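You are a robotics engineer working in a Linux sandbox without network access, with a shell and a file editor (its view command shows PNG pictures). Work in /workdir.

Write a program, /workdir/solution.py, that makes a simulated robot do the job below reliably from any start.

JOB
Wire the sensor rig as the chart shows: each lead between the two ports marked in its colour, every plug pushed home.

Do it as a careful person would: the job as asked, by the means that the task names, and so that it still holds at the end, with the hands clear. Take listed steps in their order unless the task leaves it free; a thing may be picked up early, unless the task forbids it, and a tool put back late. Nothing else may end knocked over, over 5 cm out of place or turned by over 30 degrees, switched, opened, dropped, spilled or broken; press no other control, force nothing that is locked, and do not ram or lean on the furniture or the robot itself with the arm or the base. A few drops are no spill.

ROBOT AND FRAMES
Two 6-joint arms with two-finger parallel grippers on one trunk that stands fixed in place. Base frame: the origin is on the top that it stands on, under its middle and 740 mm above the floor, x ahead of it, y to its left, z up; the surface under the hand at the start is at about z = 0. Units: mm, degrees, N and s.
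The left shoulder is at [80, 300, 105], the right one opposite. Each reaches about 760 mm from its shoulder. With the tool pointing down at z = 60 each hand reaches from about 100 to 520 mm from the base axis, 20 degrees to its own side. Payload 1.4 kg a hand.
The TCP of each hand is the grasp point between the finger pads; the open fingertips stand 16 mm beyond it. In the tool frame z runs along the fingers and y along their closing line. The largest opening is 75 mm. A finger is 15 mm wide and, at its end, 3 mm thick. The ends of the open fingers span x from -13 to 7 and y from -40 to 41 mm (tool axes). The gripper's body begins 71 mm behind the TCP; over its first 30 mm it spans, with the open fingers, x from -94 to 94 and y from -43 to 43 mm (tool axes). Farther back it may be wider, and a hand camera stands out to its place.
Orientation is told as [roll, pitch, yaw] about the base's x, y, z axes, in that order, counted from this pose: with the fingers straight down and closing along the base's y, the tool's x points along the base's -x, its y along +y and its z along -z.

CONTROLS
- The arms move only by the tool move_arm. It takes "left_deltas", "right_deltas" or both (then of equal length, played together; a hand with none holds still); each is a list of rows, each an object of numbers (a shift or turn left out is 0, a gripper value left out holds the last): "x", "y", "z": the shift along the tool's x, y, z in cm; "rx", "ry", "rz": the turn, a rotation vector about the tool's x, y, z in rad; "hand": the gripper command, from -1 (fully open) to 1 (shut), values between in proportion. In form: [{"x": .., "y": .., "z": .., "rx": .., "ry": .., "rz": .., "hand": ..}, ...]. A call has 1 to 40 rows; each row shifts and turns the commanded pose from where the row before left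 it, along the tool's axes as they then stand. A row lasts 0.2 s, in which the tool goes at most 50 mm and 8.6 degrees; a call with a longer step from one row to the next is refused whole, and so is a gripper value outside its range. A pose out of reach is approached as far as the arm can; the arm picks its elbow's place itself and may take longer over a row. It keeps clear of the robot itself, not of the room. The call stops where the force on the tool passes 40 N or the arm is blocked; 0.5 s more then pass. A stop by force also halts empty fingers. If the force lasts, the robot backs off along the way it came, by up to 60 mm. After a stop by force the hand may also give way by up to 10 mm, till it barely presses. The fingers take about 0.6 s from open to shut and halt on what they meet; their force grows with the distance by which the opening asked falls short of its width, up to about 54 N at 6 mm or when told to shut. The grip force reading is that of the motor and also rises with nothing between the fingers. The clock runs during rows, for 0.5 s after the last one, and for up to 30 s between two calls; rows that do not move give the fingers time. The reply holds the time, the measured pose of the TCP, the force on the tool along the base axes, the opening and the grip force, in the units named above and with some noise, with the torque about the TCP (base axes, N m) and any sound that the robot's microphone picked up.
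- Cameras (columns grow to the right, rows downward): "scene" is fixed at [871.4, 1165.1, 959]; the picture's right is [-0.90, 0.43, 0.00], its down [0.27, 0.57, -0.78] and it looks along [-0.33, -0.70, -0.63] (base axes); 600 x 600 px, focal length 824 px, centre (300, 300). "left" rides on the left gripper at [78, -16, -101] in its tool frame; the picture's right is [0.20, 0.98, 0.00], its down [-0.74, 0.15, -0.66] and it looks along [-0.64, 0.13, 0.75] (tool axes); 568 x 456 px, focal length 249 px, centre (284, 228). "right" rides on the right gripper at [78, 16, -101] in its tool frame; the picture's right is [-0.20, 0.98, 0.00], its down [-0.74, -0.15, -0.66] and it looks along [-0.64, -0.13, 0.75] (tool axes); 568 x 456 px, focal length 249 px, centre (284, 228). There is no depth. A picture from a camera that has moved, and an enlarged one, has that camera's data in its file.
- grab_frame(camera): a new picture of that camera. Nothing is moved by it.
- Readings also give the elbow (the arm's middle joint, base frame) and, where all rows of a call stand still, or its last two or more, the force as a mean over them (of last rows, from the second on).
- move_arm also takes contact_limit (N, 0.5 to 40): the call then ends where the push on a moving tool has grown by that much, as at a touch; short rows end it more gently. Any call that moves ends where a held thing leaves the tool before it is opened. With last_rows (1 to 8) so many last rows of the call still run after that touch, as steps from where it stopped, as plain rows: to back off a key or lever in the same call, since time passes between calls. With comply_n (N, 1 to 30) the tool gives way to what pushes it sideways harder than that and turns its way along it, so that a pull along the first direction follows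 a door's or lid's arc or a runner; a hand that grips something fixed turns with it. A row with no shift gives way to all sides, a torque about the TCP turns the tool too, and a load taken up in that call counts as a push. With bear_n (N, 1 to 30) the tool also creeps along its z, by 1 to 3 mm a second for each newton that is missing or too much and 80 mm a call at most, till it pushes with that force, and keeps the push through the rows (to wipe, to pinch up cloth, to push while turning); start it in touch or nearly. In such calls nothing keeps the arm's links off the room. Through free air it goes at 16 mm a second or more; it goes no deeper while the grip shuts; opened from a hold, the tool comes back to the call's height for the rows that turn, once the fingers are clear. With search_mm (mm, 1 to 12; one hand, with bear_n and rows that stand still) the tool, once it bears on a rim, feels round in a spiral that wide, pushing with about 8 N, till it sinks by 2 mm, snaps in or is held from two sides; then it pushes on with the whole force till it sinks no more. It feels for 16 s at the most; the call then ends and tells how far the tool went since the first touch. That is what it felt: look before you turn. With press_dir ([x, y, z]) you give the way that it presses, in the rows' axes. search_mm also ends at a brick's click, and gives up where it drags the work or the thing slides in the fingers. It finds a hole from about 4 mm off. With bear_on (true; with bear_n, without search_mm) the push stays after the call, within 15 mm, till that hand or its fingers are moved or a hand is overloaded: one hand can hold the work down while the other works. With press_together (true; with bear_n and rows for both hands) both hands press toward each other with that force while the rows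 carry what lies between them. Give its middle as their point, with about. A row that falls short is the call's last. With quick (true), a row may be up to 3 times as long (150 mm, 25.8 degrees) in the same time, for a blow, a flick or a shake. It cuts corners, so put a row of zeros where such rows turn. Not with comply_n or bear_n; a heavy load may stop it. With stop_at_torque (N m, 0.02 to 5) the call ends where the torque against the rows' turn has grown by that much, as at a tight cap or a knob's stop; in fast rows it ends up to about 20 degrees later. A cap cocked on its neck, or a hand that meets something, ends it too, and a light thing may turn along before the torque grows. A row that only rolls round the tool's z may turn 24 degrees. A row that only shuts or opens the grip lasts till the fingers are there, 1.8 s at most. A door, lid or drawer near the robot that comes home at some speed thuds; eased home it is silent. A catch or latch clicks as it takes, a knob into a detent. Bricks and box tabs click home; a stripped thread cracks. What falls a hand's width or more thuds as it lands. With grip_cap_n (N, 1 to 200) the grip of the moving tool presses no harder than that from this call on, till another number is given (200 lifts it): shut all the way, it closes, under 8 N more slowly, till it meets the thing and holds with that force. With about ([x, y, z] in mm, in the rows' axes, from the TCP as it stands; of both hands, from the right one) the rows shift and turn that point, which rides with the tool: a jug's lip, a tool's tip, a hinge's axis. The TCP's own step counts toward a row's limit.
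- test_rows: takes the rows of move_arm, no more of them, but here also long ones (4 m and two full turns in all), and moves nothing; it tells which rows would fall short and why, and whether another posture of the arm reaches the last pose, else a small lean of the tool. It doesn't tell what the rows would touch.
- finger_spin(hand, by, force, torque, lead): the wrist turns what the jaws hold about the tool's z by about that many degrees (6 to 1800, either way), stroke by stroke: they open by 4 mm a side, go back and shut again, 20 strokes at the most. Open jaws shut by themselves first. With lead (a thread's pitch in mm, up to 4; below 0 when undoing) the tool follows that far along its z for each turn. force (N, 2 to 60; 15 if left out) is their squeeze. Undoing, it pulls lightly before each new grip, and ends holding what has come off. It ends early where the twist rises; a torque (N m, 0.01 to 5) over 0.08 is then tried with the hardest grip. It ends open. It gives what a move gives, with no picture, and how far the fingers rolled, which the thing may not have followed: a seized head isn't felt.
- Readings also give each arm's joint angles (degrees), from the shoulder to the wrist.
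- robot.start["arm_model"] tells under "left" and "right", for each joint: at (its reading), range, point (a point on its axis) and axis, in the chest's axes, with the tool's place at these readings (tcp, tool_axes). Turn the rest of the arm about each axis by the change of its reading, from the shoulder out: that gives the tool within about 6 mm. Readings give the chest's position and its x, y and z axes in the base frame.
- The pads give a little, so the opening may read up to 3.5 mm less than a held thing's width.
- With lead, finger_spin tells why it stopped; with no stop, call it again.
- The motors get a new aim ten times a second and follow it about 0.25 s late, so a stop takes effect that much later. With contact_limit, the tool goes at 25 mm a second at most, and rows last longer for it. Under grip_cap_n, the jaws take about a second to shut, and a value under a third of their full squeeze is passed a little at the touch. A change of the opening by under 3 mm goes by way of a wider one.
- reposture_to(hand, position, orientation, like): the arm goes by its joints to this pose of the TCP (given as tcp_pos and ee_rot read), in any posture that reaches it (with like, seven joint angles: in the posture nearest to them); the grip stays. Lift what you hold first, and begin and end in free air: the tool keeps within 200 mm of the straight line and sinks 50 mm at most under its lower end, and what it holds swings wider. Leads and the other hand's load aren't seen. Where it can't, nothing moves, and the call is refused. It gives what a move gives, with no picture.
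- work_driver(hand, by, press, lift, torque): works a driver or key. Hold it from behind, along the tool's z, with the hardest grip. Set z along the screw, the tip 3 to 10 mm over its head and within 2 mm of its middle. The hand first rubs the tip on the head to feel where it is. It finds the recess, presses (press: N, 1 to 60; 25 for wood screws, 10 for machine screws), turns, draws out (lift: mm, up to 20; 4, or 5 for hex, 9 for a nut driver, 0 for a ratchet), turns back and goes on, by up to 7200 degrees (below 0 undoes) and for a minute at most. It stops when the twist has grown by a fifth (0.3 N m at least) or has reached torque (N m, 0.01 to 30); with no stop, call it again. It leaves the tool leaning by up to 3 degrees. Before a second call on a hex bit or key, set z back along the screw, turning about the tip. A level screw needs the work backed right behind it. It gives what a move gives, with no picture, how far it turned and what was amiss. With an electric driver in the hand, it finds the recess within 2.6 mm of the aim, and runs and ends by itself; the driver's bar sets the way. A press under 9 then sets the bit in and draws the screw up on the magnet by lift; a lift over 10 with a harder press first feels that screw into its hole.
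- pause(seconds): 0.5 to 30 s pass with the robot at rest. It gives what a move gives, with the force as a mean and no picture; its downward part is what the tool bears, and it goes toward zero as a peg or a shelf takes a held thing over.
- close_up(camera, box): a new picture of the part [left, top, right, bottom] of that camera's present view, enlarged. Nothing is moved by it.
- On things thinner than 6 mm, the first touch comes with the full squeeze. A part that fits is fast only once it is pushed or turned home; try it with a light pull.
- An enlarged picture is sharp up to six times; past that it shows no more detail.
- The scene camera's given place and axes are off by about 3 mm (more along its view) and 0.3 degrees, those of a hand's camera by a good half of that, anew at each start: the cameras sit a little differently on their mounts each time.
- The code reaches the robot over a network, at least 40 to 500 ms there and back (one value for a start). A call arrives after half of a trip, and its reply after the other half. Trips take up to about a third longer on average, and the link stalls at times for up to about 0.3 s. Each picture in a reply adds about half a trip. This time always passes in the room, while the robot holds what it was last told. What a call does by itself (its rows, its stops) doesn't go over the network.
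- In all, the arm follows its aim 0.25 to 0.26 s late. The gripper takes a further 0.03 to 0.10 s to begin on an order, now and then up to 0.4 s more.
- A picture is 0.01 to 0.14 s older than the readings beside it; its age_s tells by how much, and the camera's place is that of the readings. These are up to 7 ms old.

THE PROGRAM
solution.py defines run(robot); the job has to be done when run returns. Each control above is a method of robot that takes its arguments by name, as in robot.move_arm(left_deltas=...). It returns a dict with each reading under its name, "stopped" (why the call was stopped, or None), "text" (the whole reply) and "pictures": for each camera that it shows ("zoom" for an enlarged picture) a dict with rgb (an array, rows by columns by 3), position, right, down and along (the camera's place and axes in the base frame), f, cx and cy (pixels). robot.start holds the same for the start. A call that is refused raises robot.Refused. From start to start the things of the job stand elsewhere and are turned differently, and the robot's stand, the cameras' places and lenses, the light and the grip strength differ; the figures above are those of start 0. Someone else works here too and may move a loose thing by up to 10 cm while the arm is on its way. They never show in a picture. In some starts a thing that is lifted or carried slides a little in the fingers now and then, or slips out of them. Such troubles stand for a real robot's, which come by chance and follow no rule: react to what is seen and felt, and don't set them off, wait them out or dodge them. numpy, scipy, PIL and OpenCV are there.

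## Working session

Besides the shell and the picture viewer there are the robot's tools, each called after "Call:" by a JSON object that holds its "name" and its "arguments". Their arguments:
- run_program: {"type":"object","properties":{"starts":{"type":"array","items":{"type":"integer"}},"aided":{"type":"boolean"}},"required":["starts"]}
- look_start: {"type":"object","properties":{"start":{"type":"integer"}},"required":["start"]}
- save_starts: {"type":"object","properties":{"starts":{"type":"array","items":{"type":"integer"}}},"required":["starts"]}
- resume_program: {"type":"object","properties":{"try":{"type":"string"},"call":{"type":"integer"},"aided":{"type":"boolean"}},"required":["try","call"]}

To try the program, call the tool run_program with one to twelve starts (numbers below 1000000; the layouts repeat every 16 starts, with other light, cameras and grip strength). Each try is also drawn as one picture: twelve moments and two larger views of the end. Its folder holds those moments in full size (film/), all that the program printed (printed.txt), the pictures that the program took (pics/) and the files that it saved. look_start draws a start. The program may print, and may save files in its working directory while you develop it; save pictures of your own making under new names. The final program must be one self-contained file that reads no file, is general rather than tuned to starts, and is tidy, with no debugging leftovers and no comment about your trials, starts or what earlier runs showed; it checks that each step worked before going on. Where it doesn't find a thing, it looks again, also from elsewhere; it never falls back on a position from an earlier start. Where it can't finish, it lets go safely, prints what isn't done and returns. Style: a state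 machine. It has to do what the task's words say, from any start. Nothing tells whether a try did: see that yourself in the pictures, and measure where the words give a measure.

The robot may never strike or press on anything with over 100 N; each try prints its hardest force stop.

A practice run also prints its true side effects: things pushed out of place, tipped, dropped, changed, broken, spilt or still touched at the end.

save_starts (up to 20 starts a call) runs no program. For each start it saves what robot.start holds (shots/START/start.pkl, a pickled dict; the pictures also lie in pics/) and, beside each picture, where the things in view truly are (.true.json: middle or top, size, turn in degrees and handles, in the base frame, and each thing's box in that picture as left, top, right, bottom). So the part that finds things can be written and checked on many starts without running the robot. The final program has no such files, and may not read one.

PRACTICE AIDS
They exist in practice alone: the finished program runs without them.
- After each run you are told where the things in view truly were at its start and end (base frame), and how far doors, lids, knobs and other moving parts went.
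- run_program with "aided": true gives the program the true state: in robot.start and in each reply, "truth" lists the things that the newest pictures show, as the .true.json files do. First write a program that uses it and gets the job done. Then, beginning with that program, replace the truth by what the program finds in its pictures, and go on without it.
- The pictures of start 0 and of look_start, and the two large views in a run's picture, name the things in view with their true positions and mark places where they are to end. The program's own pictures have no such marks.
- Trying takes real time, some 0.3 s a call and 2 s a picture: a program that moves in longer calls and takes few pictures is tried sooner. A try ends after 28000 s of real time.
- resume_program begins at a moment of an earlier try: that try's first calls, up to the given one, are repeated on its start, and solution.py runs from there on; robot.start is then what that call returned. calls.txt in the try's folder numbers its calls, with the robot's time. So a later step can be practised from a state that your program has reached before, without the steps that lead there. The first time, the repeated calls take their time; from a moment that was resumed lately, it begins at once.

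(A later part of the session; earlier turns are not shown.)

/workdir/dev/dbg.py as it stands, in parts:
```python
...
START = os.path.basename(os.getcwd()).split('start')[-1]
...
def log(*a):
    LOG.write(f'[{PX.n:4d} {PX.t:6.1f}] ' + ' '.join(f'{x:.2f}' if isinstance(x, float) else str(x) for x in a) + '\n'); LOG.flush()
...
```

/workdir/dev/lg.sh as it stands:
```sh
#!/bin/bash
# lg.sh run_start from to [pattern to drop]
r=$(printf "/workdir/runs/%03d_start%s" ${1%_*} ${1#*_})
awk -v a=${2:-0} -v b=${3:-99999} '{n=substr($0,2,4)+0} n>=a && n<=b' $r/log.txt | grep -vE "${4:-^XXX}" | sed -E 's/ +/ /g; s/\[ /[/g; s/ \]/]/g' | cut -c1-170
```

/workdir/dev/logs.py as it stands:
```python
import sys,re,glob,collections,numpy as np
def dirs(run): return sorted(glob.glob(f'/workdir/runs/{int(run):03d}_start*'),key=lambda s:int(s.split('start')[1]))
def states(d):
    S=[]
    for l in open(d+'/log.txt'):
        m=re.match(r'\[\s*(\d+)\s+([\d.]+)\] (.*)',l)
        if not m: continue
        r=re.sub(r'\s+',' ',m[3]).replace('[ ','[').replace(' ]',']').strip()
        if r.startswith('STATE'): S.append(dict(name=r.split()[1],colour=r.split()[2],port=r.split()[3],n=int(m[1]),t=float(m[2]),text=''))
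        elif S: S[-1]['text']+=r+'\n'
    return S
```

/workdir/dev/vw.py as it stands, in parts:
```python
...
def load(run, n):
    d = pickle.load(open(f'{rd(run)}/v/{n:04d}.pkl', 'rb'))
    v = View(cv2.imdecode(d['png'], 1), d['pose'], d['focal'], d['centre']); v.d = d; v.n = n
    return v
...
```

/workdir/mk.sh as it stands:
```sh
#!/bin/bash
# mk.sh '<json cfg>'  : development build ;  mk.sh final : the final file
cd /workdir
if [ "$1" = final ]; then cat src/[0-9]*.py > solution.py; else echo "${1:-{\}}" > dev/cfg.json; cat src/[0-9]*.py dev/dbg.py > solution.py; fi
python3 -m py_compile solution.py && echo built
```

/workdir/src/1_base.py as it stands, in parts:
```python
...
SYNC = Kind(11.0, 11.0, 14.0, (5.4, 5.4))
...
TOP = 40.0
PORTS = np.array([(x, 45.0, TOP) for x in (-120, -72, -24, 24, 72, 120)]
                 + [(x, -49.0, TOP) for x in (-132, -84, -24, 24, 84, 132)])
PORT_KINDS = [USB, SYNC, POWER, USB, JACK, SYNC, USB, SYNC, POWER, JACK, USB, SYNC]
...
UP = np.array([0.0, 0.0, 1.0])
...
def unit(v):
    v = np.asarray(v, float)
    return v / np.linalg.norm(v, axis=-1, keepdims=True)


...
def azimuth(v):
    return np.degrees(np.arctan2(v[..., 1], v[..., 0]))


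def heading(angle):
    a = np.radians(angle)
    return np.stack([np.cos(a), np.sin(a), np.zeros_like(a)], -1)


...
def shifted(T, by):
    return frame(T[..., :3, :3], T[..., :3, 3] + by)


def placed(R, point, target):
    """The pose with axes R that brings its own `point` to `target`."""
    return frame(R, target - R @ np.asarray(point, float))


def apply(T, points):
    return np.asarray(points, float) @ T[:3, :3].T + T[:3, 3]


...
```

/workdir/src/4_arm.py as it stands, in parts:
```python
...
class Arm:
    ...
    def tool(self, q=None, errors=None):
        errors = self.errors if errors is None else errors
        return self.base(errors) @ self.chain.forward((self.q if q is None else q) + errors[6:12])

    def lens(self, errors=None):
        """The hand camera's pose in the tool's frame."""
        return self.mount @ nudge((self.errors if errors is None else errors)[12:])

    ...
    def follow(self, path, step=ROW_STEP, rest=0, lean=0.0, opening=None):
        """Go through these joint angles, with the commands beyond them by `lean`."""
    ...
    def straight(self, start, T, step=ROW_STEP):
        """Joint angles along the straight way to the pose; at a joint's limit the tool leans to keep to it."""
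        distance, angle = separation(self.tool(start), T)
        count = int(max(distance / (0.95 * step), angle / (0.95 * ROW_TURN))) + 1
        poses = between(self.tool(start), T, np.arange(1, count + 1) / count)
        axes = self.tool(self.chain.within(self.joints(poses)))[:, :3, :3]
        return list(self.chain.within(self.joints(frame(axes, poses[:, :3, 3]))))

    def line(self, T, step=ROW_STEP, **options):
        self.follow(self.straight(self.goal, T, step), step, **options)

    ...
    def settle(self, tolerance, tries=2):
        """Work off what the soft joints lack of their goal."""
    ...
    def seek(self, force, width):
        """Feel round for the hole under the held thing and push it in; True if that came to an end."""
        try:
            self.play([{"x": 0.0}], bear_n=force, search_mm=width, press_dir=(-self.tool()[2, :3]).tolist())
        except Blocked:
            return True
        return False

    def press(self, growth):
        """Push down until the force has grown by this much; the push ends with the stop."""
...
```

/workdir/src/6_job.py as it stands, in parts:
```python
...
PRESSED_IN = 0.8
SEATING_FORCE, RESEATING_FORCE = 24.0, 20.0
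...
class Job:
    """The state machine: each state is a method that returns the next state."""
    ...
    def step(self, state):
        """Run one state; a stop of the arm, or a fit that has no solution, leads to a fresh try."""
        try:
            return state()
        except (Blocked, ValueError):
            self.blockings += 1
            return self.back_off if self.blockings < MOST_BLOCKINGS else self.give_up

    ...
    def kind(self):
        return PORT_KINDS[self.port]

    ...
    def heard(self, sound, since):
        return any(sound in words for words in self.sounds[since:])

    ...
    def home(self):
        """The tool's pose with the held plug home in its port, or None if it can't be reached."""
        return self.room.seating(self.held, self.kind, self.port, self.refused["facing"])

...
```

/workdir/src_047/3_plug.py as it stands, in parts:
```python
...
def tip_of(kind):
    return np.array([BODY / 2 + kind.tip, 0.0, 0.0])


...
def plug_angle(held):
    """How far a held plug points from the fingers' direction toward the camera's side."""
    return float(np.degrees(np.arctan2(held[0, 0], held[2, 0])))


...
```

```bash
cd /workdir/dev && python3 pp.py 47 | cut -c1-400
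```

```text
start96 r2:71p2L1 r8:74p2L1 g9:53 g4:56 y1:60 y7@222:109p2L1 o5:71 o11:75p2L1 b6:58 b3:55 p10:54 p0:56 @509:21I1- r8:12R1 o11:12R1 p0:14R1 p10:12R1 y7:13R1 o5:14R1 r2:13R1 g9:11R1 g4:13R1 y1:14R1 b6:12R1 b3:13R1
start97 r2:81p2L1 r8@70:110p2L1u2B1 g4:70p2L1 g9@173:198s2p5L3t3 y7@292:288p2L1t3u4B1 y7@423:112!1A1 y1:56 o5:87u2 o11:61 b6:60 b3:56 p10:60 p0:68 @754:31I1- r8:13R1 p0:17R1 p10:14R1 b6:15R1 r2:13R1 g4:14R1 g9:13R1 y7:12R1 y1:18R1 o5:14R1 o11:13R1 b3:14R1
start99 r2:76p2L1 r8:84p2L1 g9:64 g4:66 y7:65 y1:72 o5:73 o11:90p2L1 b6:64 b3:63 p10:61 p0@447:153p2L1u3 @512:37I1- y1:17R1 y1:13R1- p10@563:210s2p3L2t2X2!2A1 @669:34I1- r8:14R1 r8:11R1- o11:89p2L1 o5@760:118s2p3L1 p0@812:132s2p4L2 @872:39I1- r8:14R1 o11:15R1 r2:16R1 g9:13R1 g4:16R1 y7:15R1 b6@962:244s6p7L1B1!1R1 @1091:33I1- r8:14R1 o11:14R1 b6@1142:195s3p4L1t3X1B2!1R1 @1245:34I1- r8:16R1 o11:14R1
start100 r2:73p2L1 r8:75p2L1 g4:54 g9:73 y7@194:57!1 @232:10I1- r8:64s2p2 y1:63 o5@317:172u5 o11@392:330s2p4L2t2u6 b6@527:78s2p2t2X1B1!1 @580:20I1- r2@600:114s3p3t2X1B1 b3@672:108s2p3L1 p10:82u2 p0:62 @814:28I1- r8:16R1 y1:14R1 b6:14R1 p0:14R1 o11:13R1 o5:13R1 g4:13R1 p10:12R1 g9:12R1 y7:14R1 r2:13R1 b3:13R1
start101 r2:52 r8:57 g9:64p2L1 g4:52 y1:58 y7:90s2p3L1 o5@264:321p2L1t2u6 o11:71p2L1 b6@452:105u3 b3:71s2p2 p10:84u2 p0:85p2L1 @654:22I1- r8:12R1 p10:12R1 o11:11R1 g9:11R1 r2:17R1 g4:12R1 y1:12R1 y7:12R1 o5:13R1 b6:13R1 b3:13R1 p0:12R1
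start102 r2:58 r8:58 g9:64t2B1 g4:66 y7:56 y1@218:176s4p4L2t4X1B3!1 @339:16I1- y7:68 o5:56 o11:80p2L1 b6:56 b3:61 p10:50 p0@602:138p3L2t3 @697:19I1- p10:12R1 r8:12R1 r2:12R1 o5:12R1 g9:12R1 g4:12R1 y1:12R1 y7:12R1 o11:12R1 b6:13R1 b3@815:208s2L12X8B55!1R1A1-
start104 r2:61 r8@56:110p2L1 g9@128:71s2p2B1!1 @168:7I1- r8:68 g4:58 y1:60 y7@284:106p2L1t2X1 o11@352:254s2p3L1t2u6 o5@470:573s5p7L2t3u12 b6:56 b3:68 p10@805:105u2 p0@866:407s2p3L1t2u9 @1030:23I1- r8:13R1 b3:14R1 p10:17R1 p0:13R1 g4:14R1 r2:13R1 g9:13R1 y1:13R1 y7:12R1 o11:13R1 o5:12R1 b6:13R1
start105 r2@18:139p2L1t4 r8:83p2L1 g4:54 g9:69 y7:84u2 y1:55 o5:84s2p2 o11@392:113s3p4L1 b6@462:110u3 b3:88s3p3t2X1B1 p10:56 p0@618:111s2p3L1t2 @686:28I1- r8:12R1 p0:14R1 r2:13R1 g4:12R1 g9:14R1 y7:13R1 y1@781:276s10p11L1X1B1!4R1A1 @953:28I1- r8:14R1 r8:11R1- g9@1008:188s2p2u4 p0@1087:199s4p7L3 p10:90s2p3L1 @1270:29I1- r8:12R1 p0:14R1 o5:18R1 o11:12R1 b6:13R1 b3:13R1 r2:12R1 g4:12R1 y7:13R1 y1:14R
start107 r2:69 r8:92p2L1 g9:65 g4:61 y7:67 y1@211:102s2p2t2X1B1 o5:72 o11:76 b6:71s2p2B1 b3:64 p10:71 p0:71 @505:32I1- r8:13R1 o5:16R1 o11:15R1 b6:18R1 b3:16R1 p0:21R1 r2:16R1 g9:14R1 g4:16R1 y7:15R1 y1:16R1 p10:15R1
start108 r2:91p2L1 r8:76p2L1 g9:54 g4:64 y7@199:137p2L1u3 y1:66 o5:61 o11:58 b6:56 b3:74t2 p10:54 p0:61 @540:27I1- o5:13R1 r8:12R1 p0:14R1 o11:13R1 g9:11R1 r2:13R1 g4:13R1 y7:13R1 y1:13R1 b6:13R1 b3:13R1 p10:12R1
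start110 r2@18:156t2u3 r8@96:121s2p3L1 g9:62 g4@202:169s3p5L2t2 y1@288:157u4 y7@357:232t3u4 o5:64 o11@505:110s2p3L1 b6:73B1 b3:65 p10:64 p0:93 @730:31I1- r8:15R1 g4:14R1 r2:13R1 o5:15R1 p0:15R1 p10:15R1 g9:11R1 y1:15R1 y7:15R1 o11:14R1 b6:19R1 b3:15R1
start111 r2:53 r8:56 g9:57 g4:54 y1:58 y7:58 o5:63 o11@266:155p3L2u2 b6:60 b3:82u2 p10@414:88u2!1 @459:20I1- b6@479:291s9p9 b3:57 p0@668:202s3p4L1u4!1 @756:25I1- r2@781:177s4p4t4X3B3 @895:24I1- r8:13R1 r2:13R1 p10:13R1 b3:13R1 g9:12R1 g4:13R1 y1:13R1 y7:12R1 o5:14R1 o11:10R1 b6:13R1 p0:12R1
{'prepare': (12, 104), 'find_rig': (12, 30), 'calibrate': (12, 299), 'study_chart': (12, 69), 'choose': (360, 0), 'search': (232, 814), 'pick': (291, 4042), 'lay_down': (76, 559), 'turn': (197, 4582), 'line_up': (246, 994), 'touch': (234, 1691), 'push': (234, 2763), 'release': (321, 788), 'inspect': (24, 618), 'retake': (166, 1844), 'finish': (11, 54), 'report': (12, 0), 'back_off': (75, 141), 'pu
```

```bash
cd /workdir/dev && ./lg.sh 47_104 352 640 'drift|move|grip|STOPPED|spots|loose|grasp|laydown|stroke' | grep -E "held|port |seek|press|STATE (line_up|lay|turn)|heard" | cut -c1-175 | head -90
```

```text
[363 606.4] held v363 q 1.00 phi 95>94.4 c [4.8 -0.3 11.2] tip [33.8 -0.3 9.] o 9.70 (0.7s) sc 53 T none
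[363 606.4] STATE turn orange 5
[378 628.0] held v378 q 1.00 phi 20>4.6 c [-1.3 -1.4 14.9] tip [1. -1.4 43.8] o 9.70 (0.7s) sc 45 T none
[378 628.0] STATE line_up orange 5
[380 632.7] held v380 q 1.00 phi 5>5.8 c [-1.7 -1.2 15.8] tip [1.2 -1.2 44.6] o 9.70 (0.5s) sc 48 T none
[380 632.7] port []
[386 658.5] seek (24.0, 5.0) False tip [2.5 0.6 0.5]
[387 659.4] press (1.0,) None tip [0.4 -0.4 2.9]
[388 660.6] STATE line_up orange 5
[390 661.7] held v390 q 1.00 phi 6>5.9 c [-2.3 -1.2 16.6] tip [0.6 -1.2 45.4] o 9.70 (0.5s) sc 50 T none
[390 661.7] port [([-1.3, 0.7], 0.7)]
[396 687.5] seek (24.0, 5.0) False tip [2.1 1. -1.8]
[397 688.5] press (1.0,) None tip [0.1 0.5 1.5]
[398 689.6] STATE line_up orange 5
[400 691.6] held v400 q 1.00 phi 6>5.7 c [-2. -1.2 16.] tip [0.9 -1.2 44.9] o 9.70 (0.7s) sc 50 T none
[400 691.6] port [([-1.2, 0.6], 0.88)]
[405 717.0] seek (24.0, 5.0) False tip [2.8 2.7 -1.2]
[406 718.1] press (1.0,) None tip [0.6 1.7 1.8]
[407 719.2] STATE line_up orange 5
[409 720.4] held v409 q 1.00 phi 6>5.6 c [-1.7 -1.3 15.6] tip [1.1 -1.3 44.4] o 9.70 (0.5s) sc 50 T none
[409 720.4] port [([-0.7, 0.2], 0.9)]
[415 745.9] seek (24.0, 5.0) False tip [-3.9 -2.7 -3.]
[416 747.0] press (1.0,) None tip [-5.8 -5.1 -1.6]
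[417 748.2] STATE line_up orange 5
[419 750.1] held v419 q 1.00 phi 6>3.8 c [-1.8 -1.1 15.3] tip [0.2 -1.1 44.2] o 9.80 (0.5s) sc 53 T none
[419 750.1] port [([-1.2, 0.2], 0.51)]
[425 775.9] seek (24.0, 5.0) False tip [3.3 0.5 0.9]
[426 776.9] press (1.0,) None tip [1.5 -0.6 4.]
[427 778.1] STATE line_up orange 5
[427 778.1] STATE lay_down orange 5
[443 801.4] held v443 q 1.00 phi 76>76.2 c [10.6 -0.3 12.1] tip [38.8 -0.3 19.] o 9.50 (0.6s) sc 51 T dz 32.8 dxy [5. -88.] tilt 90.2/85
[443 801.4] STATE turn orange 11
[460 824.7] held v460 q 1.00 phi 20>3.7 c [0.3 -1.4 14.] tip [2.2 -1.4 42.9] o 10.10 (0.5s) sc 48 T dz 56.3 dxy [10. -64.] tilt 12.8/86
[460 824.7] STATE line_up orange 11
[462 829.9] held v462 q 1.00 phi 4>4.2 c [-0.4 -1.2 14.9] tip [1.7 -1.2 43.8] o 10.10 (0.5s) sc 57 T dz 74.3 dxy [-48. -48.] tilt 0.8/86
[462 829.9] port [([-1.4, 0.7], 0.9)]
[468 841.0] heard snap
[468 841.0] seek (24.0, 5.0) True tip [-3.3 1.2 -13.8]
[544 943.3] held v544 q 1.00 phi 95>94.5 c [2.1 -0.4 10.6] tip [31. -0.4 8.3] o 9.50 (0.6s) sc 50 T dz 0.5 dxy [8. -8.] tilt 85.8/88
[544 943.3] STATE turn orange 5
[557 965.4] held v557 q 1.00 phi 20>15.2 c [-1.6 -1.2 13.4] tip [5.9 -1.2 41.4] o 9.80 (0.5s) sc 52 T dz 5.0 dxy [4. -7.] tilt 23.6/26
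[557 965.4] STATE line_up orange 5
[559 969.6] held v559 q 0.92 phi 15>14.8 c [-0.9 -1.4 12.5] tip [6.5 -1.4 40.6] o 9.80 (0.5s) sc 43 T dz 3.7 dxy [1. -7.] tilt 0.6/3
[559 969.6] port [([-0.6, 0.1], 0.61)]
[563 992.8] seek (24.0, 5.0) False tip [3.4 1.5 -1.3]
[564 993.9] press (1.0,) None tip [1.8 -0.6 1.1]
[565 995.1] STATE line_up orange 5
[567 996.2] held v567 q 0.92 phi 15>16.3 c [-3.3 -0.8 15.5] tip [4.9 -0.8 43.4] o 9.80 (0.7s) sc 40 T dz 1.0 dxy [3. -7.] tilt 1.5/3
[567 996.2] port [([-1.3, 0.5], 0.63)]
[573 1022.4] seek (24.0, 5.0) False tip [2.4 1.4 -1.3]
[574 1023.5] press (1.0,) None tip [0.5 -1.3 1.3]
[575 1024.7] STATE line_up orange 5
[577 1026.6] held v577 q 1.00 phi 16>7.3 c [-6.2 -1. 14.9] tip [-2.5 -1. 43.6] o 9.80 (0.6s) sc 42 T dz 3.1 dxy [7. -6.] tilt 9.2/2
[577 1026.6] port [([-0.6, 0.2], 0.89)]
[583 1053.0] seek (24.0, 5.0) False tip [1.9 1.5 -2.]
[584 1054.1] press (1.0,) None tip [-1. -0.4 0.8]
[585 1055.3] STATE line_up orange 5
[587 1056.4] held v587 q 1.00 phi 7>19.2 c [-5.4 -0.7 18.4] tip [4.2 -0.7 45.8] o 9.80 (0.7s) sc 42 T dz -0.8 dxy [6. -7.] tilt 11.8/11
[587 1056.4] port [([-1.2, -0.0], 0.9)]
[592 1081.2] seek (24.0, 5.0) False tip [3.5 4.9 2.4]
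[593 1082.3] press (1.0,) None tip [0.5 2.2 4.9]
[594 1083.4] STATE line_up orange 5
[596 1085.4] held v596 q 1.00 phi 19>16.1 c [-1.1 -1.2 12.9] tip [6.9 -1.2 40.7] o 9.80 (0.7s) sc 56 T dz 2.6 dxy [5. -11.] tilt 3.5/1
[596 1085.4] port [([0.0, -0.3], 0.57)]
[602 1111.3] seek (24.0, 5.0) False tip [4. 0.8 -0.9]
[603 1112.3] press (1.0,) None tip [1.6 -1.6 1.5]
[604 1113.5] STATE line_up orange 5
[604 1113.5] STATE lay_down orange 5
[620 1142.5] held v620 q 1.00 phi 95>93.7 c [8.5 -0.7 7.9] tip [37.4 -0.7 6.1] o 9.80 (0.8s) sc 46 T dz -1.0 dxy [8. -7.] tilt 87.3/79
[620 1142.5] STATE turn orange 5
[635 1167.0] held v635 q 1.00 phi 20>13.9 c [-0. -0.7 14.1] tip [7. -0.7 42.3] o 9.70 (0.7s) sc 49 T dz 3.1 dxy [5. -7.] tilt 22.9/24
[635 1167.0] STATE line_up orange 5
[637 1171.6] held v637 q 1.00 phi 14>14.2 c [-0.1 -0.8 14.3] tip [7. -0.8 42.4] o 9.60 (0.7s) sc 48 T dz 1.4 dxy [4. -8.] tilt 0.4/2
[637 1171.6] port [([0.0, -0.1], 0.88)]
```

```bash
cd /workdir/dev && ./lg.sh 47_104 378 400 'STOPPED' | cut -c1-175; ./lg.sh 47_104 636 680 'drift|grip|STOPPED|spots|loose|grasp|laydown|stroke' | cut -c1-175 | head -40; python3 vw.py 3 330 47_104:380,390,400,409,567,637
```

```text
[378 628.0] drift [3.1 -0.6 -0.5]
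[378 628.0] held v378 q 1.00 phi 20>4.6 c [-1.3 -1.4 14.9] tip [1. -1.4 43.8] o 9.70 (0.7s) sc 45 T none
[378 628.0] alt v378 q 1.00 phi 58>66.9 c [-9.5 -1.3 22.3] tip [17.1 -1.3 33.7] o 9.70 (0.7s) sc 28 T none
[378 628.0] STATE line_up orange 5
[379 632.7] move [117.7 46.8 99.9] az 173 el -5 roll -0 err [-0. 1.2 -2.5] 0.1deg o 9.70 tip [120. 46.2 53.7]
[380 632.7] drift [2.6 -0.4 0.1]
[380 632.7] held v380 q 1.00 phi 5>5.8 c [-1.7 -1.2 15.8] tip [1.2 -1.2 44.6] o 9.70 (0.5s) sc 48 T none
[380 632.7] port []
[380 632.7] STATE touch orange 5
[381 635.6] move [126.8 45.3 76.7] az 173 el -6 roll -0 err [-1. 1.8 11.1] 0.8deg o 9.70 tip [128.9 46.1 43.3]
[382 637.3] move [115.5 46.6 90.7] az 173 el -6 roll -0 err [1.1 1.2 -0.8] 0.3deg o 9.70 tip [121.2 46.4 43.3]
[383 638.3] move [115.5 46.6 90.7] az 173 el -6 roll -0 err [0.6 0.7 -1.5] 0.1deg o 9.70 tip [120.6 45.7 42.6]
[384 639.3] move [115.5 46.6 90.7] az 173 el -6 roll -0 err [0.5 0.7 -1.6] 0.1deg o 9.70 tip [120.5 45.7 42.5]
[385 640.2] move [115.5 46.6 90.7] az 173 el -6 roll -0 err [-0.7 -0.7 -1.] 0.1deg o 9.70 tip [119.3 44.2 43.2]
[385 640.2] STATE push orange 5
[386 658.5] seek (24.0, 5.0) False tip [2.5 0.6 0.5]
[387 659.4] press (1.0,) None tip [0.4 -0.4 2.9]
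[388 660.6] move [117.3 46.3 113.6] az 173 el -4 roll -0 err [-1. 1.3 -4.2] 0.1deg o 9.70 tip [119.4 45.8 62.8]
[388 660.6] STATE line_up orange 5
[389 661.7] move [115.5 46.6 102.7] az 173 el -6 roll -0 err [2.6 1.5 -3.5] 0.3deg o 9.70 tip [122.4 46.5 52.6]
[390 661.7] drift [1.8 0.2 0.2]
[390 661.7] held v390 q 1.00 phi 6>5.9 c [-2.3 -1.2 16.6] tip [0.6 -1.2 45.4] o 9.70 (0.5s) sc 50 T none
[390 661.7] port [([-1.3, 0.7], 0.7)]
[390 661.7] STATE touch orange 5
[391 664.6] move [113.9 37.5 76.8] az 173 el -6 roll -0 err [2.6 1. 10.8] 1.0deg o 9.70 tip [120.7 37.4 42.4]
[392 667.0] move [113. 47.4 92.1] az 173 el -6 roll -0 err [2.2 1.8 -3.3] 0.4deg o 9.70 tip [121.5 47.4 40.3]
[393 667.9] move [113. 47.4 92.1] az 173 el -6 roll -0 err [0.6 0.2 -1.] 0.5deg o 9.70 tip [120. 46. 42.6]
[394 668.8] move [113. 47.4 92.1] az 173 el -6 roll -0 err [0.4 -0.3 -1.2] 0.4deg o 9.70 tip [119.6 45.3 42.4]
[395 669.7] move [113. 47.4 92.1] az 173 el -6 roll -0 err [0. -1.4 -0.7] 0.4deg o 9.70 tip [119.2 44.1 42.9]
[395 669.7] STATE push orange 5
[396 687.5] seek (24.0, 5.0) False tip [2.1 1. -1.8]
[397 688.5] press (1.0,) None tip [0.1 0.5 1.5]
[398 689.6] move [115.2 48. 114.2] az 173 el -5 roll -1 err [0.3 1.1 -4.6] 0.1deg o 9.70 tip [120.5 46.7 61.]
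[398 689.6] STATE line_up orange 5
[399 691.6] move [114.1 42.7 104.6] az -150 el -6 roll -0 err [2.4 0.1 -3.6] 0.7deg o 9.70 tip [122.7 44.9 52.6]
[400 691.6] drift [1.6 0.7 0.2]
[400 691.6] held v400 q 1.00 phi 6>5.7 c [-2. -1.2 16.] tip [0.9 -1.2 44.9] o 9.70 (0.7s) sc 50 T none
[400 691.6] port [([-1.2, 0.6], 0.88)]
[400 691.6] STATE touch orange 5
[636 1171.6] move [117.1 46.9 98.8] az 158 el -14 roll 0 err [1.1 3.1 -1.9] 0.6deg o 9.60 tip [121.4 48.3 54.3]
[637 1171.6] held v637 q 1.00 phi 14>14.2 c [-0.1 -0.8 14.3] tip [7. -0.8 42.4] o 9.60 (0.7s) sc 48 T dz 1.4 dxy [4. -8.] tilt 0.4/2
[637 1171.6] port [([0.0, -0.1], 0.88)]
[637 1171.6] STATE touch orange 5
[638 1174.8] move [126.2 43.2 75.] az 158 el -14 roll 0 err [0.6 2.1 8.1] 1.3deg o 9.60 tip [130.2 44.1 40.2]
[639 1176.5] move [116.1 47.3 88.] az 158 el -14 roll 0 err [1.4 1.6 -1.8] 0.5deg o 9.60 tip [121.7 46.7 42.4]
[640 1177.4] move [116.1 47.3 88.] az 158 el -14 roll 0 err [1.3 1. -2.1] 0.4deg o 9.60 tip [121.5 46.1 42.1]
[641 1178.3] move [116.1 47.3 88.] az 158 el -14 roll 0 err [0.1 0.1 -1.4] 0.2deg o 9.60 tip [120.3 45. 42.8]
[642 1179.2] move [116.1 47.3 88.] az 158 el -14 roll 0 err [-0.2 -0.8 -0.5] 0.3deg o 9.60 tip [120. 44.1 43.7]
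[642 1179.2] STATE push orange 5
[643 1197.1] seek (24.0, 5.0) False tip [2.1 1.3 -1.3]
[644 1198.1] press (1.0,) None tip [-0.9 -0.1 1.5]
[645 1199.3] move [116.9 47.7 109.6] az 159 el -12 roll -1 err [0.1 1.4 -4.] 0.1deg o 9.60 tip [119.2 46.4 61.7]
[645 1199.3] STATE line_up orange 5
[646 1200.4] move [116.1 47.4 99.9] az 158 el -14 roll 0 err [2.5 1.6 -4.6] 0.4deg o 9.60 tip [122.7 46.5 51.6]
[647 1200.4] held v647 q 1.00 phi 14>14.0 c [0.2 -1. 13.7] tip [7.2 -1. 41.8] o 9.60 (0.8s) sc 50 T dz 2.5 dxy [2. -6.] tilt 0.6/1
[647 1200.4] port [([-1.3, 0.2], 0.91)]
[647 1200.4] STATE touch orange 5
[648 1203.7] move [112.8 38. 73.8] az 158 el -14 roll 0 err [2.5 0.7 9.1] 0.9deg o 9.60 tip [118.3 36.9 40.7]
[649 1206.0] move [115.4 47.5 87.3] az 158 el -14 roll 0 err [3.3 3.3 -3.2] 0.9deg o 9.60 tip [123. 48.7 40.4]
[650 1206.9] move [115.4 47.5 87.3] az 158 el -14 roll 0 err [1.2 -0.2 -2.7] 0.7deg o 9.60 tip [120.8 44.8 40.9]
[651 1207.8] move [115.4 47.5 87.3] az 158 el -14 roll 0 err [0. -1.4 -2.5] 0.6deg o 9.60 tip [119.6 43.5 41.]
[652 1208.7] move [115.4 47.5 87.3] az 158 el -14 roll 0 err [0.2 0.1 0.6] 0.7deg o 9.60 tip [119.8 45.1 44.2]
[652 1208.7] STATE push orange 5
[653 1226.4] seek (24.0, 5.0) False tip [2.2 1.1 -1.6]
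[654 1227.5] press (1.0,) None tip [-0.8 0.1 1.5]
[655 1228.7] move [116.8 48.2 109.5] az 159 el -13 roll -2 err [0.2 0.5 -5.1] 0.1deg o 9.60 tip [119.3 45.6 60.5]
[655 1228.7] STATE line_up orange 5
[656 1229.8] move [116.2 47.4 99.9] az 158 el -14 roll 0 err [3.2 0.8 -5.5] 0.5deg o 9.60 tip [123.5 45.6 50.7]
[657 1229.8] held v657 q 1.00 phi 14>13.9 c [0.6 -1. 13.2] tip [7.5 -1. 41.3] o 9.60 (0.6s) sc 51 T dz 2.8 dxy [2. -6.] tilt 0.6/2
[657 1229.8] port [([-1.3, 0.3], 0.9)]
[657 1229.8] STATE touch orange 5
[658 1232.9] move [120.9 56.3 73.4] az 158 el -14 roll 0 err [2.2 1. 9.4] 1.3deg o 9.60 tip [125.8 56. 40.9]
[659 1235.2] move [115.7 47.5 87.1] az 158 el -14 roll 0 err [3.6 -0.3 -2.7] 0.8deg o 9.60 tip [123.2 44.9 40.8]
[660 1236.1] move [115.7 47.5 87.1] az 158 el -14 roll 0 err [1.3 0.4 -1.1] 0.7deg o 9.60 tip [120.9 45.6 42.4]
[661 1237.0] move [115.7 47.5 87.1] az 158 el -14 roll 0 err [0. 0.1 -1.] 0.7deg o 9.60 tip [119.6 45.2 42.5]
[662 1238.0] move [115.7 47.5 87.1] az 158 el -14 roll 0 err [0.1 0.2 -1.] 0.7deg o 9.60 tip [119.7 45.3 42.5]
[662 1238.0] STATE push orange 5
[663 1256.1] seek (24.0, 5.0) False tip [2.1 2. -1.2]
[664 1257.1] press (1.0,) None tip [-0.5 0.8 1.4]
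```

View /workdir/v/a.png

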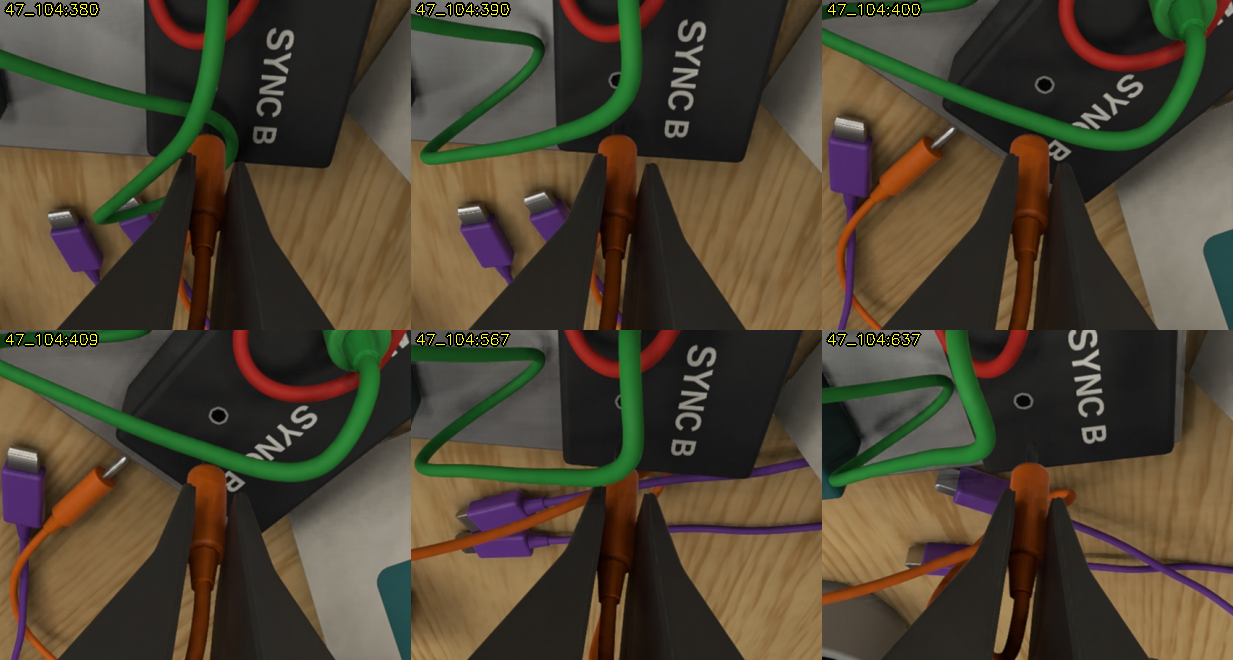

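```bash
cd /workdir/dev && cat po.py; ls ../runs | sed 's/_start.*//' | uniq -c | tail -14
```

```text
from logs import *
import pickle
rows=[]
for run in sys.argv[1:]:
    for d in dirs(run):
        S=states(d)
        for i,s in enumerate(S):
            if s['name']!='push' or S[i-1]['name']!='touch': continue
            m=re.search(r'seek \(24.0, 5.0\) (\w+) tip \[(.*)\]',s['text'])
            if not m: continue
            tip=np.array(m[2].split(),float); mv=re.findall(r'move .* az (\S+) el (\S+) roll \S+ err \[(.*?)\] .* tip \[(.*)\]',S[i-1]['text'])
            az,el=float(mv[-1][0]),float(mv[-1][1]); st=pickle.load(open(f"{d}/st/{s['n']:04d}.pkl",'rb')); q=st['arm']['q']; mouth=st['job']['mouth']
            P=np.array([(x,45.) for x in (-120,-72,-24,24,72,120)]+[(x,-49.) for x in (-132,-84,-24,24,84,132)])[int(s['port'])]
            off=tip[:2]-(mouth[:2]-P if mouth is not None else 0); c,sn=np.cos(np.radians(az)),np.sin(np.radians(az))
            dt=S[i+1]['t']-s['t'] if i+1<len(S) else 0
            rows.append(dict(key=f"{run}_{d.split('start')[1]}",n=s['n'],colour=s['colour'],port=int(s['port']),ok='snap' in s['text'],first=S[i-3]['name']!='push',az=az,el=el,q=q,fwd=off[0]*c+off[1]*sn,side=-off[0]*sn+off[1]*c,z=tip[2],dt=dt,seen=mouth is not None,h=float(mv[0][3].split()[2])-40+0.8,found=m[1]=='True' and tip[2]<-4.5))
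pickle.dump(rows,open('po.pkl','wb'))
F=[r for r in rows if r['first']]
def tell(name,R):
    K=[r for r in R if r['ok']]
    if K: print(f"{name:22s} n {len(R):3d} ok {len(K):3d} found {sum(r['found'] for r in R):3d} fwd {np.mean([r['fwd'] for r in K]):5.1f} sd {np.std([r['fwd'] for r in K]):.1f} side {np.mean([r['side'] for r in K]):5.1f} sd {np.std([r['side'] for r in K]):.1f} dt {np.median([r['dt'] for r in K]):.1f} h {np.mean([r['h'] for r in R]):.1f}")
tell('all',F)
for c in (('red',),('green',),('yellow','orange'),('blue','purple')): tell(str(c),[r for r in F if r['colour'] in c])
for lo,hi in ((-50,-25),(-25,-17),(-17,-10),(-10,0),(0,20)): tell(f'el {lo}',[r for r in F if lo<=r['el']<hi])
for lo,hi in ((0,70),(70,80),(80,87),(87,93),(93,100),(100,110),(110,180)): tell(f'J5 {lo}',[r for r in F if lo<=r['q'][4]<hi])
for lo,hi in ((-180,-80),(-80,-40),(-40,0),(0,40),(40,80),(80,180)): tell(f'J6 {lo}',[r for r in F if lo<=r['q'][5]<hi])
for p in range(12): tell(f'port {p}',[r for r in F if r['port']==p])
tell('seen',[r for r in F if r['seen']]); tell('unseen',[r for r in F if not r['seen']])
for k in sorted({r['key'] for r in F}): tell(k,[r for r in F if r['key']==k])
      1 034
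      1 035
      1 036
      8 037
      1 038
     10 039
     10 040
      2 041
      8 042
     12 043
      4 044
      1 045
      2 046
     12 047
```

```bash
cd /workdir/dev && python3 po.py 37 39 40 42 43 44 47 > /tmp/po.txt; head -5 /tmp/po.txt; python3 - <<'EOF'
import pickle, numpy as np
R=pickle.load(open('po.pkl','rb'))
# episodes
ep=[];cur=None
for r in R:
    if cur and cur[-1]['key']==r['key'] and cur[-1]['port']==r['port'] and not cur[-1]['ok']: cur.append(r)
    else: cur=[r]; ep.append(cur)
from collections import Counter
print(Counter(len(e) for e in ep))
for e in ep:
    if len(e)>2:
        l=e[-1]
        print(l['key'],l['colour'],l['port'],len(e),'ok' if l['ok'] else 'NO',f"fwd {l['fwd']:.1f} side {l['side']:.1f} dt {l['dt']:.0f}",' '.join(f"[{r['az']:.0f},{r['el']:.0f}{'s' if r['seen'] else 'u'} h{r['h']:.0f} z{r['z']:.0f}{'F' if r['found'] else ''} t{r['dt']:.0f}]" for r in e))
EOF
```

```text
all                    n 523 ok 427 found 434 fwd   0.2 sd 1.5 side  -0.2 sd 1.1 dt 5.5 h 1.2
('red',)               n 107 ok  98 found  98 fwd   1.0 sd 1.0 side   0.2 sd 0.7 dt 5.7 h 2.2
('green',)             n  78 ok  71 found  75 fwd   0.9 sd 1.4 side  -0.5 sd 1.4 dt 6.1 h 2.7
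('yellow', 'orange')   n 170 ok 122 found 125 fwd   0.5 sd 1.2 side  -0.2 sd 1.1 dt 6.0 h 3.2
('blue', 'purple')     n 168 ok 136 found 136 fwd  -1.0 sd 1.2 side  -0.4 sd 1.1 dt 4.7 h -2.2
Counter({1: 423, 2: 46, 3: 19, 4: 8, 6: 3, 5: 2, 19: 1, 12: 1, 9: 1})
37_4 yellow 7 6 ok fwd 1.5 side 0.2 dt 5 [-0,-14s h7 z-2 t20] [-0,-14s h3 z-2 t20] [-0,-15s h1 z0 t20] [-0,-14s h3 z-1 t20] [-0,-15s h1 z1 t20] [-0,-3s h4 z-14F t5]
39_32 red 2 3 ok fwd 3.6 side 0.8 dt 4 [0,-16s h7 z-1 t20] [0,-16s h5 z-2 t19] [0,-17s h0 z-8F t4]
40_2 yellow 7 3 ok fwd 1.5 side -0.5 dt 5 [-8,-22u h-1 z-1 t21] [-8,-25u h0 z-10F t38] [-0,-23s h-1 z-14F t5]
40_2 blue 6 4 ok fwd -0.6 side 0.1 dt 5 [-0,-24u h-1 z-5 t22] [-0,-23s h-4 z-2 t21] [-0,-24s h-2 z-4 t21] [-0,-24s h-4 z-10F t5]
40_3 purple 0 3 NO fwd -2.6 side 0.9 dt 35 [-0,-23s h-3 z-2 t19] [-90,-15u h-2 z-2 t19] [-90,-11u h1 z-6F t35]
40_6 yellow 1 3 ok fwd 0.9 side -0.8 dt 5 [15,2s h6 z-1 t19] [15,-6s h-0 z-9 t48] [15,-13s h0 z-14F t5]
40_7 purple 0 3 ok fwd 0.3 side 1.2 dt 9 [-90,-24u h-2 z-3 t20] [-90,-11s h3 z-3 t20] [-90,-24u h-3 z-9F t9]
40_8 green 4 3 ok fwd 2.2 side -1.0 dt 6 [-180,-1s h5 z-2 t20] [-180,1s h-1 z-2 t20] [0,-7s h1 z-30F t6]
40_9 orange 11 4 ok fwd -1.1 side -1.1 dt 5 [180,-10s h4 z-11 t47] [180,-10u h2 z-11 t46] [180,-9u h4 z2 t20] [180,-9s h3 z-14F t5]
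42_2 purple 0 3 ok fwd -1.8 side -0.5 dt 6 [-90,-21s h10 z-4 t20] [-90,-10s h1 z-2 t21] [-0,-26s h-3 z-9F t6]
42_4 blue 3 3 ok fwd -0.4 side -0.7 dt 8 [-90,-29s h-0 z-5F t36] [-90,-7u h-7 z-3 t21] [-90,-0s h-1 z-9F t8]
43_13 red 2 3 ok fwd 2.0 side 1.4 dt 6 [0,5s h11 z-2 t20] [0,-13s h0 z-2 t20] [0,-13s h0 z-10F t6]
43_14 yellow 1 3 ok fwd 2.4 side -0.1 dt 8 [0,-25u h4 z0 t20] [0,-30u h2 z-2 t20] [0,-12s h5 z-14F t8]
43_14 blue 6 3 ok fwd 1.2 side -0.7 dt 4 [0,-26s h-4 z-2 t20] [0,-26s h-4 z-2 t20] [0,-27s h-4 z-10F t4]
43_15 green 9 3 ok fwd 2.6 side 1.2 dt 8 [-173,7u h3 z-1 t20] [-173,2s h-0 z-1 t21] [-173,-14s h1 z-30F t8]
43_15 orange 5 4 ok fwd 8.5 side 1.3 dt 6 [172,-12u h3 z-0 t21] [172,-14u h1 z-2 t20] [172,-14s h2 z-2 t21] [172,-17u h-6 z-7F t6]
43_22 purple 10 3 ok fwd -1.8 side 1.1 dt 4 [180,-22s h-5 z-1 t19] [180,-18s h-3 z-1 t20] [180,-23s h-5 z-9F t4]
43_27 purple 0 3 ok fwd -0.8 side -0.6 dt 5 [-0,-23u h0 z-5 t21] [-0,-22u h-3 z-2 t20] [-0,-22u h-3 z-9F t5]
43_28 orange 5 19 ok fwd 6.1 side 0.6 dt 12 [180,-5u h5 z1 t20] [180,-5u h4 z1 t20] [180,-5u h4 z0 t20] [180,-5u h4 z1 t20] [180,-5u h4 z1 t20] [180,-15s h3 z-1 t20] [180,-19s h1 z-2 t20] [180,-16s h2 z-1 t20] [180,-19s h1 z-2 t20] [180,-16s h2 z-1 t20] [180,-5u h4 z1 t20] [180,-6u h3 z0 t20] [180,-5u h4 z1 t20] [180,-5u h3 z1 t20] [180,-5u h4 z1 t20] [180,-3u h5 z2 t19] [180,-4u h4 z1 t20] [180,-4u h4 z1 t20] [180,-4u h-3 z-6F t12]
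47_97 yellow 7 4 ok fwd 0.4 side 1.9 dt 8 [-0,-22u h6 z1 t20] [-0,-26u h0 z-23F t38] [60,12s h-6 z-11 t49] [-158,-7s h3 z-14F t8]
47_99 purple 0 3 ok fwd 0.9 side -1.1 dt 5 [-90,-8u h3 z0 t21] [-90,-8u h2 z-1 t21] [-90,-14u h-4 z-9F t5]
47_100 orange 5 5 ok fwd -1.4 side 1.0 dt 7 [180,-9s h5 z-1 t20] [180,-6s h2 z-2 t20] [-143,-4s h1 z-2 t20] [-143,-5s h-1 z-2 t20] [-105,-11u h2 z-14F t7]
47_100 orange 11 6 ok fwd -2.5 side 0.2 dt 6 [180,-4s h4 z-7F t31] [180,-4u h3 z0 t19] [-143,-5s h3 z-11 t46] [-143,-8s h-1 z-1 t20] [-105,-4s h3 z-12 t45] [180,-11s h4 z-14F t6]
47_101 orange 5 6 ok fwd 0.5 side 2.6 dt 8 [-180,-13u h8 z3 t19] [-180,-6u h0 z-21F t45] [-142,-14s h-12 z-23 t49] [-180,-5u h5 z2 t19] [-142,-3s h4 z-2 t20] [-105,-5s h4 z-14F t8]
47_101 blue 6 3 ok fwd -1.1 side -0.0 dt 4 [0,-19u h-3 z-2 t20] [0,-18s h-2 z-1 t20] [0,-18s h-2 z-9F t4]
47_104 orange 5 5 NO fwd -1.7 side 2.9 dt 20 [173,-6u h4 z0 t20] [173,-6s h3 z-2 t20] [-150,-6s h3 z-1 t20] [-150,-6s h-3 z-3 t20] [-112,-4u h5 z1 t20]
47_104 orange 5 12 ok fwd 2.1 side 1.6 dt 4 [173,-15s h3 z-1 t20] [173,-16s h1 z-1 t20] [-150,-7s h2 z-2 t20] [-150,-19s h-5 z2 t20] [-112,-16u h3 z-1 t20] [158,-14s h1 z-1 t20] [158,-14s h2 z-2 t20] [158,-14s h2 z-1 t20] [-150,-17s h0 z-1 t20] [-112,-15s h2 z-2 t20] [-150,-7u h4 z1 t20] [-75,-8s h2 z-14F t4]
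47_104 purple 0 9 ok fwd -0.5 side 0.8 dt 35 [-90,-21u h9 z4 t20] [-90,-21s h8 z5 t6] [-90,-23u h-3 z-4 t20] [-90,-24u h-2 z-8F t37] [-90,-26u h-5 z-5F t40] [0,-24u h-4 z-2 t20] [0,-21u h-2 z-2 t20] [0,-24u h-4 z-3 t20] [0,-24u h-4 z-6 t35]
47_105 blue 6 3 ok fwd -1.2 side -0.2 dt 4 [-0,-27s h-4 z-2 t20] [-0,-25u h-3 z-2 t20] [-0,-27s h-4 z-9F t4]
47_105 green 9 4 ok fwd -0.7 side -0.6 dt 6 [-173,-4s h1 z-27F t33] [-173,-7s h-0 z-1 t20] [-135,2s h2 z-27F t33] [-135,-1s h1 z-30F t6]
47_108 yellow 7 3 ok fwd 1.5 side -1.3 dt 5 [0,-21u h-1 z-2 t20] [0,-24s h-1 z-2 t20] [38,-24u h-1 z-14F t5]
47_110 red 2 3 ok fwd 1.8 side 1.1 dt 6 [0,3s h20 z12 t20] [0,4s h11 z-1 t20] [38,-7s h1 z-8F t6]
47_110 yellow 1 4 ok fwd 2.2 side 1.6 dt 6 [-7,-15u h3 z-1 t20] [-7,-17u h1 z-2 t20] [-45,-21u h-2 z-2 t20] [-45,-20s h0 z-14F t6]
47_110 yellow 7 4 ok fwd 2.0 side -1.1 dt 10 [-7,-27u h0 z-2 t20] [0,-25s h1 z-8F t40] [30,-24u h-2 z-1 t20] [30,-25u h-2 z-14F t10]
47_111 purple 0 4 ok fwd -0.6 side -0.1 dt 5 [0,-18s h4 z-2 t20] [0,-25u h-1 z-2 t20] [0,-27u h-4 z0 t20] [0,-25u h-2 z-9F t5]
```

```bash
cd /workdir/dev && cat > exp_aim.py <<'EOF'
# aim experiment: the held plug is pushed at random offsets into the free ports of its kind
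rng = np.random.default_rng(int(START))
ports = [p for p in range(12) if PORT_KINDS[p] is job.kind]
if job.kind is SYNC: ports = [5, 5, 11, 1, 7]
trial = {}
def touch(self):
    arm, tip = self.arm, tip_of(self.kind)
    sight = unit(apply(self.held, tip) - arm.lens()[:3, 3])
    mouth = PORTS[self.port] if self.mouth is None else self.mouth
    axes = self.home()[:3, :3]; az = azimuth(axes[:, 0])
    side = heading(az + 180)
    def dip(*stops, **options):
        path = [arm.goal]
        for stop in stops:
            path += arm.straight(path[-1], placed(axes, apply(self.held, tip), mouth + stop), 7.0)
        arm.follow(path[1:], 7.0, **options)
    arm.trim = np.zeros(3)
    dip(10 * side + 10 * UP, 10 * side - 8 * UP, rest=1)
    height = np.clip(self.tip()[2] - TOP + PRESSED_IN, -6.0, 7.0 if self.mouth is not None else 2.0)
    self.held = shifted(self.held, sight * height / -(axes @ sight)[2])
    f, s, w = rng.uniform(-6, 7), rng.uniform(-3, 3) * (rng.random() < 0.5), float(rng.choice([5, 5, 9]))
    off = f * heading(az) + s * heading(az + 90)
    dip(10 * side + 5 * UP + off, 4 * UP + off)
    arm.settle(0.8, 3)
    start = self.tip() - mouth; t0 = PX.t; since = len(self.sounds)
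    done = arm.seek(SEATING_FORCE, w); end = self.tip() - mouth; dt = PX.t - t0
    if not done: arm.press(1.0)
    loc = lambda v: (round(float(v @ heading(az)), 1), round(float(v @ heading(az + 90)), 1), round(float(v[2]), 1))
    log('TRIAL', json.dumps(dict(port=self.port, az=round(float(az)), phi=round(plug_angle(self.held)), f=round(f, 1), s=round(s, 1), w=w, h=round(float(height), 1), seen=self.mouth is not None,
        start=loc(start), end=loc(end), done=bool(done), snap=self.heard('snap', since), dt=round(dt, 1), mouth=loc(mouth - PORTS[self.port]), held=self.held[:3, 3].round(1).tolist())))
    arm.line(shifted(arm.tool(), (self.kind.tip + 25) * UP), 15.0)
    self.port = int(rng.choice(ports)); self.setbacks = 0; self.refused['facing'] = []
    return self.line_up
Job.touch = touch
state = job.line_up; t1 = PX.t
while state is not None and PX.t < 760:
    log('STATE', state.__name__, job.colour, job.port); job.setbacks = 0
    if state.__name__ == 'choose': break
    state = job.step(state)
EOF
cd .. && ./mk.sh '{"only":["orange"],"exp_at":"line_up","exp_file":"exp_aim.py","inspect":false,"film":false,"by":{"96":{"only":["purple"]},"97":{"only":["blue"]},"101":{"only":["purple"]}}}'
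```

```text
built
```

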